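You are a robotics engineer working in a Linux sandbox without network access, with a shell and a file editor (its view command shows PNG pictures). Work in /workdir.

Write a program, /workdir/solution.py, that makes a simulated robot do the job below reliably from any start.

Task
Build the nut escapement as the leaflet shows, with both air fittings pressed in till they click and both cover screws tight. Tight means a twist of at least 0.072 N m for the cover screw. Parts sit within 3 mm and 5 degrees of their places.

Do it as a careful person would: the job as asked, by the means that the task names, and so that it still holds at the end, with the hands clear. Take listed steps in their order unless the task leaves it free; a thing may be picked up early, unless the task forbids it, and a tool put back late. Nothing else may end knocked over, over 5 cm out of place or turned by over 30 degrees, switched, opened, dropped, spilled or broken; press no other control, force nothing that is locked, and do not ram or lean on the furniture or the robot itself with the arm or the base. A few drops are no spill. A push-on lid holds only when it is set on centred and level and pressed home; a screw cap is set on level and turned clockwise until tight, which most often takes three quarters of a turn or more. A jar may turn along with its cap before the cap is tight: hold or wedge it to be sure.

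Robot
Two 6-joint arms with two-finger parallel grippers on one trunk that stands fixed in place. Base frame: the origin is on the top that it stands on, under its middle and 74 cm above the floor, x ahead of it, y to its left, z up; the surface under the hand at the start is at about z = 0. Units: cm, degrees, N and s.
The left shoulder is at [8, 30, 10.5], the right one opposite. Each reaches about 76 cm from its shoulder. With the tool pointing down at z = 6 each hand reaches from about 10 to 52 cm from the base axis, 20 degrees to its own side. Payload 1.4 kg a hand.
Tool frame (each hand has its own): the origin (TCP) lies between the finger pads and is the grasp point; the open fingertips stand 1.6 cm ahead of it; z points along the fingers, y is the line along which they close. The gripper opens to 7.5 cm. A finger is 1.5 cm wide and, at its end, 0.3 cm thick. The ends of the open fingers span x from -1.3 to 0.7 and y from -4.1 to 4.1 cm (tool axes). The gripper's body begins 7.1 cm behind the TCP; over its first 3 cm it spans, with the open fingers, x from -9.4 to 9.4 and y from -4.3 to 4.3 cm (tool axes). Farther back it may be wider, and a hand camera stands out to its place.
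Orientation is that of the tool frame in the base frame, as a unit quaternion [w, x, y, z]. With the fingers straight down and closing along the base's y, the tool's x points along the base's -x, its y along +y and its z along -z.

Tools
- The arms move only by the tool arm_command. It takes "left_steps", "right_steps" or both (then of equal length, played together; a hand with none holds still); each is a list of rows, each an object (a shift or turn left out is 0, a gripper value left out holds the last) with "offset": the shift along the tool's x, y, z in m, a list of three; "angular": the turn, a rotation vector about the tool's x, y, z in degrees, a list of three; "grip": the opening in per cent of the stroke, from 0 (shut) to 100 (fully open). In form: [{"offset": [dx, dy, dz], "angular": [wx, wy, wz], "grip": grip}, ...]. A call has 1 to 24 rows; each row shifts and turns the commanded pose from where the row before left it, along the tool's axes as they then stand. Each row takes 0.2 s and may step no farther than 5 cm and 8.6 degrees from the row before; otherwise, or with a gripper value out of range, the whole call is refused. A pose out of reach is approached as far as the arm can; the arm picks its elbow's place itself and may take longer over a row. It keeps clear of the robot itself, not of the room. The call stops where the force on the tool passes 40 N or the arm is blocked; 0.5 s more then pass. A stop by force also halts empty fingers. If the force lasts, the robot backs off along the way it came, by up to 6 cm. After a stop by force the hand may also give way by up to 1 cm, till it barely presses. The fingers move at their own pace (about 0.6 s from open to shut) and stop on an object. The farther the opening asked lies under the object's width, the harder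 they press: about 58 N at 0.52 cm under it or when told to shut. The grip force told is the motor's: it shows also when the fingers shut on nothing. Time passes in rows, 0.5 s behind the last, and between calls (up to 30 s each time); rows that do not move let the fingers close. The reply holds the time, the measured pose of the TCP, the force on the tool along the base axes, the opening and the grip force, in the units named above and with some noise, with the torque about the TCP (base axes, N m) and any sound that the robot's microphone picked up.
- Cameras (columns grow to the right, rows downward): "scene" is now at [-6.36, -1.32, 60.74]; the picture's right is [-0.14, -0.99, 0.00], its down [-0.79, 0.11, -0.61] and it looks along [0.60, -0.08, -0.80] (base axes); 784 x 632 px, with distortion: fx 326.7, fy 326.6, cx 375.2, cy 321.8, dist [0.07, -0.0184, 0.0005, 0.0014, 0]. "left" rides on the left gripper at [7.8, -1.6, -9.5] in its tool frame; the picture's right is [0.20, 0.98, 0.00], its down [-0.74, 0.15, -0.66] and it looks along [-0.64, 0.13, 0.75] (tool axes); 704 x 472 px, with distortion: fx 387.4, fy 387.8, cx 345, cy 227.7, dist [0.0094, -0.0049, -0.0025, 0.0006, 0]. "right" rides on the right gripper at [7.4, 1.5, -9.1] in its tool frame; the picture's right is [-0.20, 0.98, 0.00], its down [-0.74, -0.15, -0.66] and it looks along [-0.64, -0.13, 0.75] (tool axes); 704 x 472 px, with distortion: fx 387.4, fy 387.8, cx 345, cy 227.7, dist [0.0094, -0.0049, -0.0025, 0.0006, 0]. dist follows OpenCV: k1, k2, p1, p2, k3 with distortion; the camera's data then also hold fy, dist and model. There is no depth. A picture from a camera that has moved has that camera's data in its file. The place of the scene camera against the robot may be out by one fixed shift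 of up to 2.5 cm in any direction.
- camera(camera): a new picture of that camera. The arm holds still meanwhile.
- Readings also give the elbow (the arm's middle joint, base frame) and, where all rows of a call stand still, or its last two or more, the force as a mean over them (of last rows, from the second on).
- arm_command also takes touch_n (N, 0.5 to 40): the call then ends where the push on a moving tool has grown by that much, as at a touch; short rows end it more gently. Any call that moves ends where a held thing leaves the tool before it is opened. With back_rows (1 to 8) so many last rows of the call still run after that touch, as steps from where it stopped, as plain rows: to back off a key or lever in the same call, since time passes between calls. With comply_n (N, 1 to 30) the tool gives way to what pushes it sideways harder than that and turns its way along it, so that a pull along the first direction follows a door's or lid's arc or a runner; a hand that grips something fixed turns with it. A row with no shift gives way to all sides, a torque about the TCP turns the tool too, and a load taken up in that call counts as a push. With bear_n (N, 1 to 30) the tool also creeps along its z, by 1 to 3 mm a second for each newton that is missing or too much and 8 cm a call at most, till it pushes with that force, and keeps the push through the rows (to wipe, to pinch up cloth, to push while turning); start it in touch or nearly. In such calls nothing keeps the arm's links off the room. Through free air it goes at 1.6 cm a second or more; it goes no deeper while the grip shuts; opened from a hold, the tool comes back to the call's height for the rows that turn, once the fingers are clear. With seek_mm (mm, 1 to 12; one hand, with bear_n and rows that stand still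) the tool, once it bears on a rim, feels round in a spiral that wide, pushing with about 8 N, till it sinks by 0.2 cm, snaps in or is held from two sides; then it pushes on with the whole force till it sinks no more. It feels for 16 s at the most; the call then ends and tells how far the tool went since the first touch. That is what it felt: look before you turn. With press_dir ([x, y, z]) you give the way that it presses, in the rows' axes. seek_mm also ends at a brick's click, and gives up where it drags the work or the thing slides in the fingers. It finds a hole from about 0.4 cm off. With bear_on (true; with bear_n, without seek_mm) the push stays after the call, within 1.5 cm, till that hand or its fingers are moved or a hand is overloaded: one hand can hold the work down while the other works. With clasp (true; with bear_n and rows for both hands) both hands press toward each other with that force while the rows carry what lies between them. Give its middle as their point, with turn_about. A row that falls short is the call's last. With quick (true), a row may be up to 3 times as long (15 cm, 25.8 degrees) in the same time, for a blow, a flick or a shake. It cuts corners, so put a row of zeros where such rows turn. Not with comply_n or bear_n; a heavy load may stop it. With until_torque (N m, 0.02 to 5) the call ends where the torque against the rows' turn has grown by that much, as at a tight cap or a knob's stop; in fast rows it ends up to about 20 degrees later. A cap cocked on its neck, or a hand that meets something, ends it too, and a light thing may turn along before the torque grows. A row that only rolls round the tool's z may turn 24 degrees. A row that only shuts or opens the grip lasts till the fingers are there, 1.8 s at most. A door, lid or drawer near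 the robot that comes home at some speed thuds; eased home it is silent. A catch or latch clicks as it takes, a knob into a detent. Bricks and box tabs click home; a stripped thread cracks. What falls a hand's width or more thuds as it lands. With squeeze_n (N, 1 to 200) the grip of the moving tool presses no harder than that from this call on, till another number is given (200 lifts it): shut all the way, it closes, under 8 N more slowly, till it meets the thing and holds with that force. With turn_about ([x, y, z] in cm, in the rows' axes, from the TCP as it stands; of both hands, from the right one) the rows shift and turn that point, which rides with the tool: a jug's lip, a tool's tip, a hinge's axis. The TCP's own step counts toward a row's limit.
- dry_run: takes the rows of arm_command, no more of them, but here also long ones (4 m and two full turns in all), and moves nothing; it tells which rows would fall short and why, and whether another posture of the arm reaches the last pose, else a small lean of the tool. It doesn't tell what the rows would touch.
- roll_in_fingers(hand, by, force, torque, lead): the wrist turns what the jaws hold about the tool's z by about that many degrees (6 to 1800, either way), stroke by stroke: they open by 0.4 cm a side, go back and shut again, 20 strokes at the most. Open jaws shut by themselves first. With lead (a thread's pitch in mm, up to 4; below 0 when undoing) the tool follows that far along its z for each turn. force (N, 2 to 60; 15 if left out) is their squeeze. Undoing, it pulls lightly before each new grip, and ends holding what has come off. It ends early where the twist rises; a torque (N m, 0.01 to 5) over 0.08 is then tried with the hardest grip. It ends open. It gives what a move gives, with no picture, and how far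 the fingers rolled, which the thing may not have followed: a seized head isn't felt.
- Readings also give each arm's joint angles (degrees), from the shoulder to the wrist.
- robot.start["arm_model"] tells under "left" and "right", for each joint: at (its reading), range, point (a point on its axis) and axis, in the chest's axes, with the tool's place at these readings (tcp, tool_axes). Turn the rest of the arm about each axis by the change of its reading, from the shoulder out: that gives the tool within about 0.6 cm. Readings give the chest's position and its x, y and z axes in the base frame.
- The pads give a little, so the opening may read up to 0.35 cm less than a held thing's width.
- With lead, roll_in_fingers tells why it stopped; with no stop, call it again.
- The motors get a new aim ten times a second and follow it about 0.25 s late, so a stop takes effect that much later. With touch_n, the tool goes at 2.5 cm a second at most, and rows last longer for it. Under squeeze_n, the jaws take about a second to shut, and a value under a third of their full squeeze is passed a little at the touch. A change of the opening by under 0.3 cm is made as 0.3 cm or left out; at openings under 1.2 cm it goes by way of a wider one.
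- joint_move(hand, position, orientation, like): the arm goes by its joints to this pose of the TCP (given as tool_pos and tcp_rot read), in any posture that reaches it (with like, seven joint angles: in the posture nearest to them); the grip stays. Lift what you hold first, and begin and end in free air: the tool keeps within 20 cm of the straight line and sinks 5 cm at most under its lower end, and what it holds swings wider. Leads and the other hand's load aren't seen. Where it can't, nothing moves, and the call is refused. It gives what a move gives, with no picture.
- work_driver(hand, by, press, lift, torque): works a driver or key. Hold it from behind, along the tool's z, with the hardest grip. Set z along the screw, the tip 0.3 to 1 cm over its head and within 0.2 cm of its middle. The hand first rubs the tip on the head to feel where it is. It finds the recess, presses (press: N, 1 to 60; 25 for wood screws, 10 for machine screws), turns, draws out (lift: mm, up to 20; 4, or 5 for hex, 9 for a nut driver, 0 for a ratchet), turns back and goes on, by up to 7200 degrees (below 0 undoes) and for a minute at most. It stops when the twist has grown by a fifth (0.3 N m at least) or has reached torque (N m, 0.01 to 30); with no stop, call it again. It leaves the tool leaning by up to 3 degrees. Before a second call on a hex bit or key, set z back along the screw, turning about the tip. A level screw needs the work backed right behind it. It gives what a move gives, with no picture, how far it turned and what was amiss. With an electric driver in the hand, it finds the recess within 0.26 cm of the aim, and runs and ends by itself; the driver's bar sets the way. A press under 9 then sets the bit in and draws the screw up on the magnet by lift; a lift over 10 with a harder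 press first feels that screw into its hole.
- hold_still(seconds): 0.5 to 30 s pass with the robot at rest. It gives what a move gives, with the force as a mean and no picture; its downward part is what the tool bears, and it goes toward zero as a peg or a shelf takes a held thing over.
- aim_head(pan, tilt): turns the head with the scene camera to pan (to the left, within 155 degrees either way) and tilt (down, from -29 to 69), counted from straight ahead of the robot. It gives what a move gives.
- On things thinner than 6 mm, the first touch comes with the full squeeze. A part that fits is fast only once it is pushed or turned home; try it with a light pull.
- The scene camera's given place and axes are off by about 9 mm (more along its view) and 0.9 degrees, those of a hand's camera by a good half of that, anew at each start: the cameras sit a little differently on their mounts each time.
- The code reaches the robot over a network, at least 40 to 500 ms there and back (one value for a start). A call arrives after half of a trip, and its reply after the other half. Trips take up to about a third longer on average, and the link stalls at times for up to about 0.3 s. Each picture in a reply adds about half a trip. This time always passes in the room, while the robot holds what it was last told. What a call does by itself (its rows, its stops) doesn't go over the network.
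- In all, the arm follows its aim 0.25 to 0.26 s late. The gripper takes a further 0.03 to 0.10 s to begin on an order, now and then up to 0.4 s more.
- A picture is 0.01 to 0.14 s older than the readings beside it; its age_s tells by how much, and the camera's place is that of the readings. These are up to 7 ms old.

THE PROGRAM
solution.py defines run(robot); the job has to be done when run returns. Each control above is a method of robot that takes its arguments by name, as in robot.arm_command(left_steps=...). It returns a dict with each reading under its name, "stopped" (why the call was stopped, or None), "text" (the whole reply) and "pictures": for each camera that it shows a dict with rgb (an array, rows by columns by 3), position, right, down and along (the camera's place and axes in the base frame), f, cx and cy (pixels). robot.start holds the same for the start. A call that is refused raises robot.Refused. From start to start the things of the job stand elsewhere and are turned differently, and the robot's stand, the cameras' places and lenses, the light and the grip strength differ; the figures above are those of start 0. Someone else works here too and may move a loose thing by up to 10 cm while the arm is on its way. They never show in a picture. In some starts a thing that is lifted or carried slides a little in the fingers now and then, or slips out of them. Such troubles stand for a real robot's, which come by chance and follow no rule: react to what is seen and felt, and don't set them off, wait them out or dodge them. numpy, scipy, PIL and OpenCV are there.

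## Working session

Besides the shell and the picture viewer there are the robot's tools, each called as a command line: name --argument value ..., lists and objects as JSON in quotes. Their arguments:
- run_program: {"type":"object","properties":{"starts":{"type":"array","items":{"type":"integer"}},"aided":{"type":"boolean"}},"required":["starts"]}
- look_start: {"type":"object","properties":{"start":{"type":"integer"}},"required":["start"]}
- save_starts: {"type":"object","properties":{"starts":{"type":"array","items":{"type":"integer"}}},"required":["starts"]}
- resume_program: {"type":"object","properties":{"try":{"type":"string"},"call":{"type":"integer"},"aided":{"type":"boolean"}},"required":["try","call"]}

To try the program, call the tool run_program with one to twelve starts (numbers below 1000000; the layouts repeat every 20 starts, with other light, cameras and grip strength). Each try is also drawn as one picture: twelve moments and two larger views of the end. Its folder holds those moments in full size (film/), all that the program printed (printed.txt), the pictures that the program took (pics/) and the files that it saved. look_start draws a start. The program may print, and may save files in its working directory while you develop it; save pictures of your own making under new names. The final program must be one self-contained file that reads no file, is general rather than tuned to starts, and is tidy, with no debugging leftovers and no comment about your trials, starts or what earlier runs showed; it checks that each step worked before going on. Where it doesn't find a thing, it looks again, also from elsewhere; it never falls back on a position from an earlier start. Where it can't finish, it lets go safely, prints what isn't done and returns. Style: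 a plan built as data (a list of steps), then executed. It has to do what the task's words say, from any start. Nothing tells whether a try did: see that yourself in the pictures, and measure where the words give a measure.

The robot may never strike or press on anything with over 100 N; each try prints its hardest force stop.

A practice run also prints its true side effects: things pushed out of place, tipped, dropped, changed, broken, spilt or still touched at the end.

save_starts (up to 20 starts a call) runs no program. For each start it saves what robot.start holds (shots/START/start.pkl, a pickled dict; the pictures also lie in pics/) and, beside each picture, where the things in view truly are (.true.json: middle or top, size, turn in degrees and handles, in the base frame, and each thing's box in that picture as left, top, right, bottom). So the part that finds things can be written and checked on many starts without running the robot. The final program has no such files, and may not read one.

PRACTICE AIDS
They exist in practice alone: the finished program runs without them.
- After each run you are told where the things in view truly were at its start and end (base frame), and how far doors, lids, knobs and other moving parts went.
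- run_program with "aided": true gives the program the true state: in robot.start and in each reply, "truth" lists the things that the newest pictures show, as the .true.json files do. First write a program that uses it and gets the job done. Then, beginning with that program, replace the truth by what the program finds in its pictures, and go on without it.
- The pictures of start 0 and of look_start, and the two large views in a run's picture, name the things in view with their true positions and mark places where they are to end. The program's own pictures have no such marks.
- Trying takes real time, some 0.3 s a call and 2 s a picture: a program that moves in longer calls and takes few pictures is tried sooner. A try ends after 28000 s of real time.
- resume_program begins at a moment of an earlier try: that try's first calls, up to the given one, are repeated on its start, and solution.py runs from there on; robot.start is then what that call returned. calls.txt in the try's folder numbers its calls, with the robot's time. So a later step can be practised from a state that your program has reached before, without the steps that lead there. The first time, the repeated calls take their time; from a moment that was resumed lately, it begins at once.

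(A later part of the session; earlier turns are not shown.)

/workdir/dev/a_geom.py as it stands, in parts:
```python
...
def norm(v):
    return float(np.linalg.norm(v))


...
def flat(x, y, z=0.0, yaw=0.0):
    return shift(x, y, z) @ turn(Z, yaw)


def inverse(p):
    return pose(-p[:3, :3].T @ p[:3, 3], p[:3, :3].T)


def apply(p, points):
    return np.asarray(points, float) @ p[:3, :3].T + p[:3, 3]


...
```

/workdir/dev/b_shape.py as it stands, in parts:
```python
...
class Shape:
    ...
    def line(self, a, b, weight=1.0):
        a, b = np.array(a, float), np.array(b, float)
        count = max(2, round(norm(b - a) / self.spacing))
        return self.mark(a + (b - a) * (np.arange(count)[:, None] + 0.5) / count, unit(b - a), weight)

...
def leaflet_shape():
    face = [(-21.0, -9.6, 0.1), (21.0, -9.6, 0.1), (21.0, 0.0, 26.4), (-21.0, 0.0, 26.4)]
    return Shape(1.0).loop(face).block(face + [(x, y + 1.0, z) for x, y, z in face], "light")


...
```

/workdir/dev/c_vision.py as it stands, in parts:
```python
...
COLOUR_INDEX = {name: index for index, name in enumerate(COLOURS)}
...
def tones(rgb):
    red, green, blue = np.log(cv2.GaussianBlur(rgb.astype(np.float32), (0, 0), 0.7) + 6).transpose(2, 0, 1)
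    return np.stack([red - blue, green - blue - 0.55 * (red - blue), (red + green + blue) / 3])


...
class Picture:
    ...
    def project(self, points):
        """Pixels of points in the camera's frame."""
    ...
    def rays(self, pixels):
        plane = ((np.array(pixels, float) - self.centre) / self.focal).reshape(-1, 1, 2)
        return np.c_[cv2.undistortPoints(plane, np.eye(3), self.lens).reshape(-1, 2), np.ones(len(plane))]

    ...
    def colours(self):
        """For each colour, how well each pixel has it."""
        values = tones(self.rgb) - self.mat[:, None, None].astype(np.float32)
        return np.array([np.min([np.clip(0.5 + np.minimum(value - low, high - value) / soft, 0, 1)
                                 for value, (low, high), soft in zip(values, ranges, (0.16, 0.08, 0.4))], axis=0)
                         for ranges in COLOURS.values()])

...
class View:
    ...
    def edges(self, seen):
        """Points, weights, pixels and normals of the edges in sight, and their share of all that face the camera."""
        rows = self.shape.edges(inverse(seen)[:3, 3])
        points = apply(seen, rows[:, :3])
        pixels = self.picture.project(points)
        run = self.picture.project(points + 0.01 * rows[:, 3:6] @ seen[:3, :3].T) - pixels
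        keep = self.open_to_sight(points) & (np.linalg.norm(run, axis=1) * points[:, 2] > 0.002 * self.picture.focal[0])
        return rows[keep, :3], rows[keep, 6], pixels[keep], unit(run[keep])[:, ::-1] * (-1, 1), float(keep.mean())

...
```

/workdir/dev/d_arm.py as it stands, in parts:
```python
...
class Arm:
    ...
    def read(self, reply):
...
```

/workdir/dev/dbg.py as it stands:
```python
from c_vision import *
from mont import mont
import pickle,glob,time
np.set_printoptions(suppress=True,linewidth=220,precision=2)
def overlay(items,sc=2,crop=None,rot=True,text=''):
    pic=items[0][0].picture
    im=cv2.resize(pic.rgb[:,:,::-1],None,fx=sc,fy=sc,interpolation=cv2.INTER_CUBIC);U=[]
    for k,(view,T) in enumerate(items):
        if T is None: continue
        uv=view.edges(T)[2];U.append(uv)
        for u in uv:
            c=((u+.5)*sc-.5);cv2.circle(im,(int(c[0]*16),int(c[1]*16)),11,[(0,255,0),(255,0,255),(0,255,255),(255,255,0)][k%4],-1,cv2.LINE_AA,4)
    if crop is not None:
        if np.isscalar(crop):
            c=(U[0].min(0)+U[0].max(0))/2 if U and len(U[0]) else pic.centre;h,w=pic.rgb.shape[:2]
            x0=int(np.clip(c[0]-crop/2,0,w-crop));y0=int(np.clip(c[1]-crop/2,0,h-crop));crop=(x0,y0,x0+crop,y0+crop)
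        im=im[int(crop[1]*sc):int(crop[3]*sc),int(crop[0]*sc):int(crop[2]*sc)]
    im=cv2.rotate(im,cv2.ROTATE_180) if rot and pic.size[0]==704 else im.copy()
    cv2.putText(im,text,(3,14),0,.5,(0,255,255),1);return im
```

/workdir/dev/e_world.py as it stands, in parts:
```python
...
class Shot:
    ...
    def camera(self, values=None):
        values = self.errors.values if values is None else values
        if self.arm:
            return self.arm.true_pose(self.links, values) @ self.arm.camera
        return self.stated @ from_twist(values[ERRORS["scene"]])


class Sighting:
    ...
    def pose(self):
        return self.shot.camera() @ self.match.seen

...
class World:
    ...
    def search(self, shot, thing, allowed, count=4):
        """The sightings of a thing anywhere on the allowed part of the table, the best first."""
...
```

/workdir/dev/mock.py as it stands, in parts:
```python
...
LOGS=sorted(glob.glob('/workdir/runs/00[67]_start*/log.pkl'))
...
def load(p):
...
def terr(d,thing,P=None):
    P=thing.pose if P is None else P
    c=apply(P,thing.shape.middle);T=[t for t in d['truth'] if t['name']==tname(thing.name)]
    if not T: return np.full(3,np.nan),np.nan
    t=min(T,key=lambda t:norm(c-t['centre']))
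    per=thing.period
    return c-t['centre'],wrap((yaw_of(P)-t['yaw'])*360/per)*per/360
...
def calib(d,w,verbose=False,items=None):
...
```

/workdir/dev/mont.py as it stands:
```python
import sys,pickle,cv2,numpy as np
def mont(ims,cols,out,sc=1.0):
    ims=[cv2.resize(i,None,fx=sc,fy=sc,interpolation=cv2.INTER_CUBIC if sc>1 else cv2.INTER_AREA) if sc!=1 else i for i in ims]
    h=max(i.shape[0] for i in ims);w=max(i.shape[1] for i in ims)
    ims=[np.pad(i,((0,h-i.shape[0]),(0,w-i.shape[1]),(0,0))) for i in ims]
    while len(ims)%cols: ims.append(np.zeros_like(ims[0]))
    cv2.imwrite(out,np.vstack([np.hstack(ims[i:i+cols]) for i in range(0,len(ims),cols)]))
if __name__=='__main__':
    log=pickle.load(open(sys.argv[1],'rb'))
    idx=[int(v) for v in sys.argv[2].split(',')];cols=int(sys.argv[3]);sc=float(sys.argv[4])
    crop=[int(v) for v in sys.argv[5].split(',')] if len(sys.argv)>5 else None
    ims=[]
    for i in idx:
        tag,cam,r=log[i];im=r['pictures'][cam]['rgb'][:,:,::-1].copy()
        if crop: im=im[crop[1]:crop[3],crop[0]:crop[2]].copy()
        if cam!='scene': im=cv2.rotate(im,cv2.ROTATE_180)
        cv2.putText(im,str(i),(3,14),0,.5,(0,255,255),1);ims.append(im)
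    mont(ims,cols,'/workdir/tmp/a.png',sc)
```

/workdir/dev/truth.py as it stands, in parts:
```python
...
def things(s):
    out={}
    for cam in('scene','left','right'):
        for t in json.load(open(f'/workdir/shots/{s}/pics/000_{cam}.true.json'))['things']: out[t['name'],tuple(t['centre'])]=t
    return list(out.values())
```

```bash
cd /workdir/dev; sed -i 's/float(keep.mean())/keep.sum() \/ max(len(keep), 1)/' c_vision.py; cat > t15.py <<'E'
from mock import *
from scipy.optimize import least_squares
R=[]
for p in LOGS:
    d,w=load(p);sh=calib(d,w);T=[t for t in d['truth'] if t['name']=='leaflet']
    if not T: continue
    t=T[0];off=terr(d,w.base)[0];P=flat(*(np.array(t['centre'][:2])+off[:2]),yaw=t['yaw'])
    pic=sh.picture;m=(pic.colours[COLOUR_INDEX['light']]>.5)&(tones(pic.rgb)[2]>np.percentile(tones(pic.rgb)[2],90))
    n,lab,st,_=cv2.connectedComponentsWithStats(cv2.morphologyEx(m.astype(np.uint8),cv2.MORPH_CLOSE,np.ones((5,5))))
    u=pic.project(apply(inverse(sh.camera())@P,np.array([[0,-3,13.]])))[0]
    best=max(range(1,n),key=lambda i:st[i,4]*(st[i,0]<u[0]<st[i,0]+st[i,2])*(st[i,1]<u[1]<st[i,1]+st[i,3]))
    h=cv2.convexHull(np.argwhere(lab==best)[:,::-1].astype(np.int32));q=cv2.approxPolyDP(h,6,True)[:,0]
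    if len(q)!=4: continue
    C=inverse(P)@sh.camera();r=pic.rays(q)@C[:3,:3].T;o=C[:3,3];out=[]
    for k in np.argsort(q[:,1]):
        z=26.4 if len(out)<2 else 0.1
        out.append(o+r[k]*(z-o[2])/r[k,2])
    print(t['centre'],t['yaw'],np.array(out).round(1).tolist(),'base',[x['centre'] for x in d['truth'] if 'base' in x['name']])
E
python3 t15.py
```

```text
[64.0, -4.9, 13.3] -89.0 [[21.2, 5.5, 26.4], [-20.6, 5.4, 26.4], [20.9, -9.3, 0.1], [-21.0, -8.3, 0.1]] base [[32.8, -7.8, 2.2]]
[63.5, 16.9, 13.3] -94.0 [[-20.6, 5.8, 26.4], [21.3, 5.5, 26.4], [-20.7, -8.9, 0.1], [21.2, -9.0, 0.1]] base [[32.8, 22.2, 2.2]]
[63.0, 13.8, 13.3] -87.0 [[-22.0, 4.3, 26.4], [19.8, 6.5, 26.4], [-21.5, -9.8, 0.1], [20.5, -8.1, 0.1]] base [[32.8, 12.2, 2.2]]
[64.0, -0.8, 13.3] -92.0 [[-21.5, 5.1, 26.4], [20.2, 6.2, 26.4], [-21.6, -8.8, 0.1], [20.3, -8.5, 0.1]] base [[32.8, 2.2, 2.2]]
[61.1, 12.7, 13.3] -89.0 [[-20.6, 5.3, 26.4], [21.2, 5.1, 26.4], [-20.8, -9.2, 0.1], [20.9, -9.6, 0.1]] base [[27.8, 12.2, 2.2]]
[66.0, -8.3, 13.3] -91.0 [[20.6, 5.6, 26.4], [-21.2, 5.6, 26.4], [21.0, -8.8, 0.1], [-21.1, -9.2, 0.1]] base [[32.8, -7.8, 2.2]]
[62.2, 18.3, 13.3] -91.0 [[-20.3, 5.5, 26.4], [21.4, 5.4, 26.4], [-20.6, -8.9, 0.1], [21.2, -9.3, 0.1]] base [[32.8, 22.2, 2.2]]
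```

```bash
cd /workdir/dev; python3 - <<'E'
t=open('b_shape.py').read()
t=t.replace("face = [(-21.0, -9.6, 0.1), (21.0, -9.6, 0.1), (21.0, 0.0, 26.4), (-21.0, 0.0, 26.4)]","face = [(-21.0, -9.1, 0.1), (21.0, -9.1, 0.1), (21.0, 5.5, 26.4), (-21.0, 5.5, 26.4)]")
t=t.replace("(x, y + 1.0, z) for x, y, z in face","(x, y + 3.0, 0.9 * z) for x, y, z in face")
open('b_shape.py','w').write(t)
E
cat > t13.py <<'E'
from mock import *
import sys
for p in LOGS[int(sys.argv[1]):int(sys.argv[2])]:
    d,w=load(p);sh=calib(d,w);items=[];off=terr(d,w.base)[0]*[1,1,0];t0=time.time();line=[]
    for th in w.things.values():
        if 'screw' in th.name or th is w.base: continue
        S=w.search(sh,th,allowed)
        if not S: print(th.name,'none');continue
        s=S[0]
        th.pose=s.pose;e,y=terr(d,th);e=e-off
        wrong=[x.score for x in S if norm(x.pose[:2,3]-s.pose[:2,3])>4 and not (norm((terr(d,th,x.pose)[0]-off)[:2])<2)]
        if norm(e[:2])<1.5 and (abs(y)<8 or th.period==60 or th.name=='stand' and abs(y)>172): line.append('%s %.2f/%.2f'%(th.name.split()[-1][:4],s.score,max(wrong+[0])))
        else: print('   BAD %-14s'%th.name,e,'%6.1f'%y,'sup %.2f in %.2f out %.2f vis %.2f'%(s.match.support,s.inner,s.outer,s.match.in_sight),np.array([x.score for x in S[:4]]))
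        items.append((s.view,s.match.seen))
    print(p[-16:-8],' '.join(line),'%.0fs'%(time.time()-t0))
    im=overlay(items,2)
    b=cv2.resize(sh.picture.blind,None,fx=2,fy=2);im[b>0]//=2
    cv2.imwrite('/workdir/tmp/s%s.png'%p[-10:-8],im[150:1150])
    pickle.dump((w.errors.values,w.errors.spread,w.base_anchor,{n:t.pose for n,t in w.things.items()},[a.camera for a in w.arms]),open(p[:-7]+'state.pkl','wb'))
E
export OMP_NUM_THREADS=1 OPENBLAS_NUM_THREADS=1; (python3 t13.py 0 7 > ../tmp/o1 2>&1 &  python3 t13.py 7 13 > ../tmp/o2 2>&1; wait); cat ../tmp/o1 ../tmp/o2
```

```text
   BAD leaflet        [ 0.15 -0.69  0.02]  146.3 sup 0.75 in 0.88 out 0.36 vis 1.00 [0.75 0.7  0.67 0.58]
   BAD plate rest     [16.72  9.62 -0.03]   85.2 sup 0.55 in 0.41 out 0.95 vis 0.88 [0.55 0.55 0.49 0.38]
   BAD cover rest     [-15.41  -5.77  -0.15]    2.8 sup 0.91 in 0.91 out 0.74 vis 0.30 [0.89 0.82 0.84 0.62]
   BAD second fitting [ 3.22 14.86 -0.01]   16.4 sup 0.87 in 0.79 out 0.62 vis 0.95 [0.81 0.78 0.74 0.73]
_start20 guid 0.93/0.00 plat 0.93/0.59 stan 0.94/0.00 driv 0.86/0.87 rail 0.93/0.75 rail 0.92/0.79 cove 0.78/0.56 hold 0.88/0.80 shut 0.93/0.79 cyli 0.90/0.79 sens 0.76/0.71 fitt 0.87/0.81 18s
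plate none
   BAD second rail    [ 23.2  -43.76  -0.03]    0.7 sup 0.72 in 0.85 out 0.45 vis 1.00 [0.73 0.79 0.78 0.71]
   BAD cover          [  5.55 -47.63   0.26]  136.7 sup 0.83 in 0.27 out 0.96 vis 0.16 [0.66 0.64 0.58 0.54]
   BAD plate rest     [22.7   0.01  0.02]   64.3 sup 0.56 in 0.49 out 0.95 vis 1.00 [0.58 0.57 0.56 0.55]
cover rest none
_start33 leaf 0.86/0.59 guid 0.94/0.00 stan 0.94/0.78 driv 0.88/0.67 rail 0.91/0.79 hold 0.90/0.84 shut 0.92/0.74 cyli 0.91/0.64 sens 0.82/0.54 fitt 0.84/0.66 fitt 0.77/0.79 18s
_start21 leaf 0.86/0.71 guid 0.92/0.00 plat 0.93/0.61 stan 0.93/0.64 driv 0.84/0.68 rail 0.89/0.70 rail 0.93/0.70 cove 0.74/0.48 rest 0.77/0.58 rest 0.87/0.00 hold 0.85/0.79 shut 0.82/0.79 cyli 0.89/0.50 sens 0.75/0.25 fitt 0.86/0.78 fitt 0.82/0.78 17s
   BAD leaflet        [nan nan nan]    nan sup 0.96 in 0.90 out 0.29 vis 1.00 [0.86 0.7  0.69 0.69]
   BAD plate rest     [14.82 -3.63 -0.16]   79.3 sup 0.61 in 0.33 out 0.95 vis 0.81 [0.56 0.56 0.55 0.43]
   BAD cover rest     [-16.75   0.23  -0.12]   10.0 sup 0.93 in 0.93 out 0.82 vis 0.29 [0.92 0.79 0.73 0.61]
_start22 guid 0.95/0.00 plat 0.91/0.60 stan 0.93/0.65 driv 0.88/0.72 rail 0.93/0.72 rail 0.92/0.72 cove 0.74/0.54 hold 0.88/0.78 shut 0.91/0.71 cyli 0.90/0.61 sens 0.77/0.58 fitt 0.86/0.65 fitt 0.85/0.68 16s
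   BAD cover          [-1.55  0.02  0.12]    2.8 sup 0.73 in 0.62 out 0.98 vis 1.00 [0.72 0.72 0.68 0.67]
   BAD cylinder       [ 1.52 -0.2  -0.04]    1.6 sup 0.89 in 0.82 out 0.97 vis 1.00 [0.88 0.89 0.75 0.79]
_start24 leaf 0.86/0.71 guid 0.94/0.00 plat 0.93/0.69 stan 0.94/0.64 driv 0.85/0.70 rail 0.93/0.74 rail 0.92/0.74 rest 0.85/0.55 rest 0.88/0.52 hold 0.91/0.91 shut 0.91/0.61 sens 0.77/0.74 fitt 0.81/0.74 fitt 0.81/0.74 19s
   BAD leaflet        [nan nan nan]    nan sup 0.96 in 0.91 out 0.25 vis 1.00 [0.86 0.62 0.6  0.59]
   BAD plate rest     [  7.36 -11.86  -0.  ]   -9.6 sup 0.94 in 0.12 out 0.97 vis 0.12 [0.67 0.58 0.54 0.42]
   BAD cover rest     [-17.38 -10.22  -0.11]   36.0 sup 0.93 in 0.89 out 0.75 vis 0.30 [0.9  0.84 0.66 0.14]
_start26 guid 0.92/0.00 plat 0.92/0.63 stan 0.93/0.65 driv 0.88/0.66 rail 0.93/0.74 rail 0.92/0.74 cove 0.78/0.81 hold 0.88/0.78 shut 0.88/0.86 cyli 0.89/0.45 sens 0.71/0.70 fitt 0.85/0.55 fitt 0.84/0.65 17s
   BAD leaflet        [nan nan nan]    nan sup 0.96 in 0.91 out 0.25 vis 1.00 [0.86 0.75 0.65 0.63]
_start27 guid 0.90/0.00 plat 0.91/0.61 stan 0.91/0.68 driv 0.80/0.75 rail 0.94/0.68 rail 0.94/0.68 cove 0.59/0.62 rest 0.89/0.53 rest 0.87/0.88 hold 0.88/0.78 shut 0.87/0.64 cyli 0.83/0.67 sens 0.73/0.65 fitt 0.78/0.64 fitt 0.75/0.69 14s
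_start28 leaf 0.86/0.74 guid 0.91/0.00 plat 0.92/0.64 stan 0.93/0.68 driv 0.87/0.67 rail 0.92/0.69 rail 0.91/0.69 cove 0.71/0.62 rest 0.87/0.54 rest 0.87/0.00 hold 0.89/0.80 shut 0.84/0.77 cyli 0.92/0.56 sens 0.76/0.46 fitt 0.82/0.60 fitt 0.75/0.67 17s
   BAD plate          [ 22.56 -17.19  -0.04]   56.7 sup 0.60 in 0.24 out 0.98 vis 1.00 [0.53 0.53 0.54 0.52]
   BAD driver         [-3.03 12.61  0.03]  177.7 sup 0.66 in 0.36 out 0.95 vis 0.78 [0.6  0.49 0.34 0.26]
   BAD cover          [-12.21 -52.82  -0.94]   91.2 sup 0.90 in 0.04 out 0.97 vis 0.15 [0.62 0.46 0.48 0.46]
_start31 leaf 0.86/0.77 guid 0.93/0.00 stan 0.94/0.70 rail 0.95/0.69 rail 0.95/0.65 rest 0.88/0.54 rest 0.88/0.00 hold 0.90/0.84 shut 0.94/0.73 cyli 0.87/0.57 sens 0.79/0.57 fitt 0.86/0.68 fitt 0.82/0.72 24s
_start32 leaf 0.85/0.58 guid 0.93/0.00 plat 0.94/0.66 stan 0.93/0.69 driv 0.85/0.90 rail 0.89/0.84 rail 0.93/0.84 cove 0.74/0.71 rest 0.76/0.53 rest 0.88/0.00 hold 0.87/0.78 shut 0.89/0.72 cyli 0.86/0.64 sens 0.74/0.23 fitt 0.85/0.77 fitt 0.81/0.77 18s
   BAD plate          [ 26.62 -14.47  -0.02]   -9.6 sup 0.62 in 0.24 out 0.97 vis 1.00 [0.54 0.56 0.52 0.57]
   BAD driver         [-14.12 -75.62  -0.02]  -13.4 sup 0.86 in 0.61 out 0.62 vis 0.50 [0.75 0.59 0.57 0.5 ]
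   BAD cover          [ -7.06 -53.98  -0.93] -152.9 sup 0.91 in 0.50 out 0.98 vis 0.14 [0.78 0.65 0.64 0.51]
   BAD plate rest     [23.48  8.6   0.04]   43.3 sup 0.54 in 0.45 out 0.98 vis 1.00 [0.56 0.5  0.49]
cover rest none
_start34 leaf 0.86/0.67 guid 0.92/0.00 stan 0.94/0.68 rail 0.92/0.65 rail 0.92/0.72 hold 0.91/0.57 shut 0.94/0.69 cyli 0.92/0.52 sens 0.80/0.49 fitt 0.80/0.68 fitt 0.76/0.70 21s
   BAD plate rest     [ 1.93 -0.05 -0.03]   63.2 sup 0.46 in 0.45 out 0.95 vis 0.59 [0.52 0.5  0.45 0.39]
_start35 leaf 0.85/0.73 guid 0.92/0.00 plat 0.92/0.62 stan 0.93/0.69 driv 0.86/0.66 rail 0.94/0.66 rail 0.91/0.76 cove 0.73/0.55 rest 0.77/0.00 hold 0.90/0.74 shut 0.95/0.89 cyli 0.84/0.58 sens 0.74/0.59 fitt 0.79/0.62 fitt 0.75/0.62 15s
plate none
   BAD second rail    [ 36.61 -45.87  -0.03]   74.4 sup 0.73 in 0.99 out 0.99 vis 0.63 [0.85 0.83 0.66 0.67]
plate rest none
cover rest none
   BAD second fitting [ -9.7  -45.21  -0.1 ]   15.1 sup 0.69 in 0.75 out 0.47 vis 0.96 [0.68 0.68 0.68 0.64]
_start38 leaf 0.82/0.60 guid 0.90/0.64 stan 0.92/0.66 driv 0.87/0.67 rail 0.89/0.85 cove 0.62/0.70 hold 0.90/0.86 shut 0.92/0.77 cyli 0.93/0.90 sens 0.83/0.62 fitt 0.84/0.68 21s
```

```bash
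cd /workdir/dev; python3 -c "
from mont import *
mont([cv2.imread(f'../tmp/s{k}.png') for k in (33,31,34,38,26,20)],2,'../tmp/a.png',.6)"
```

```text
(no output)
```

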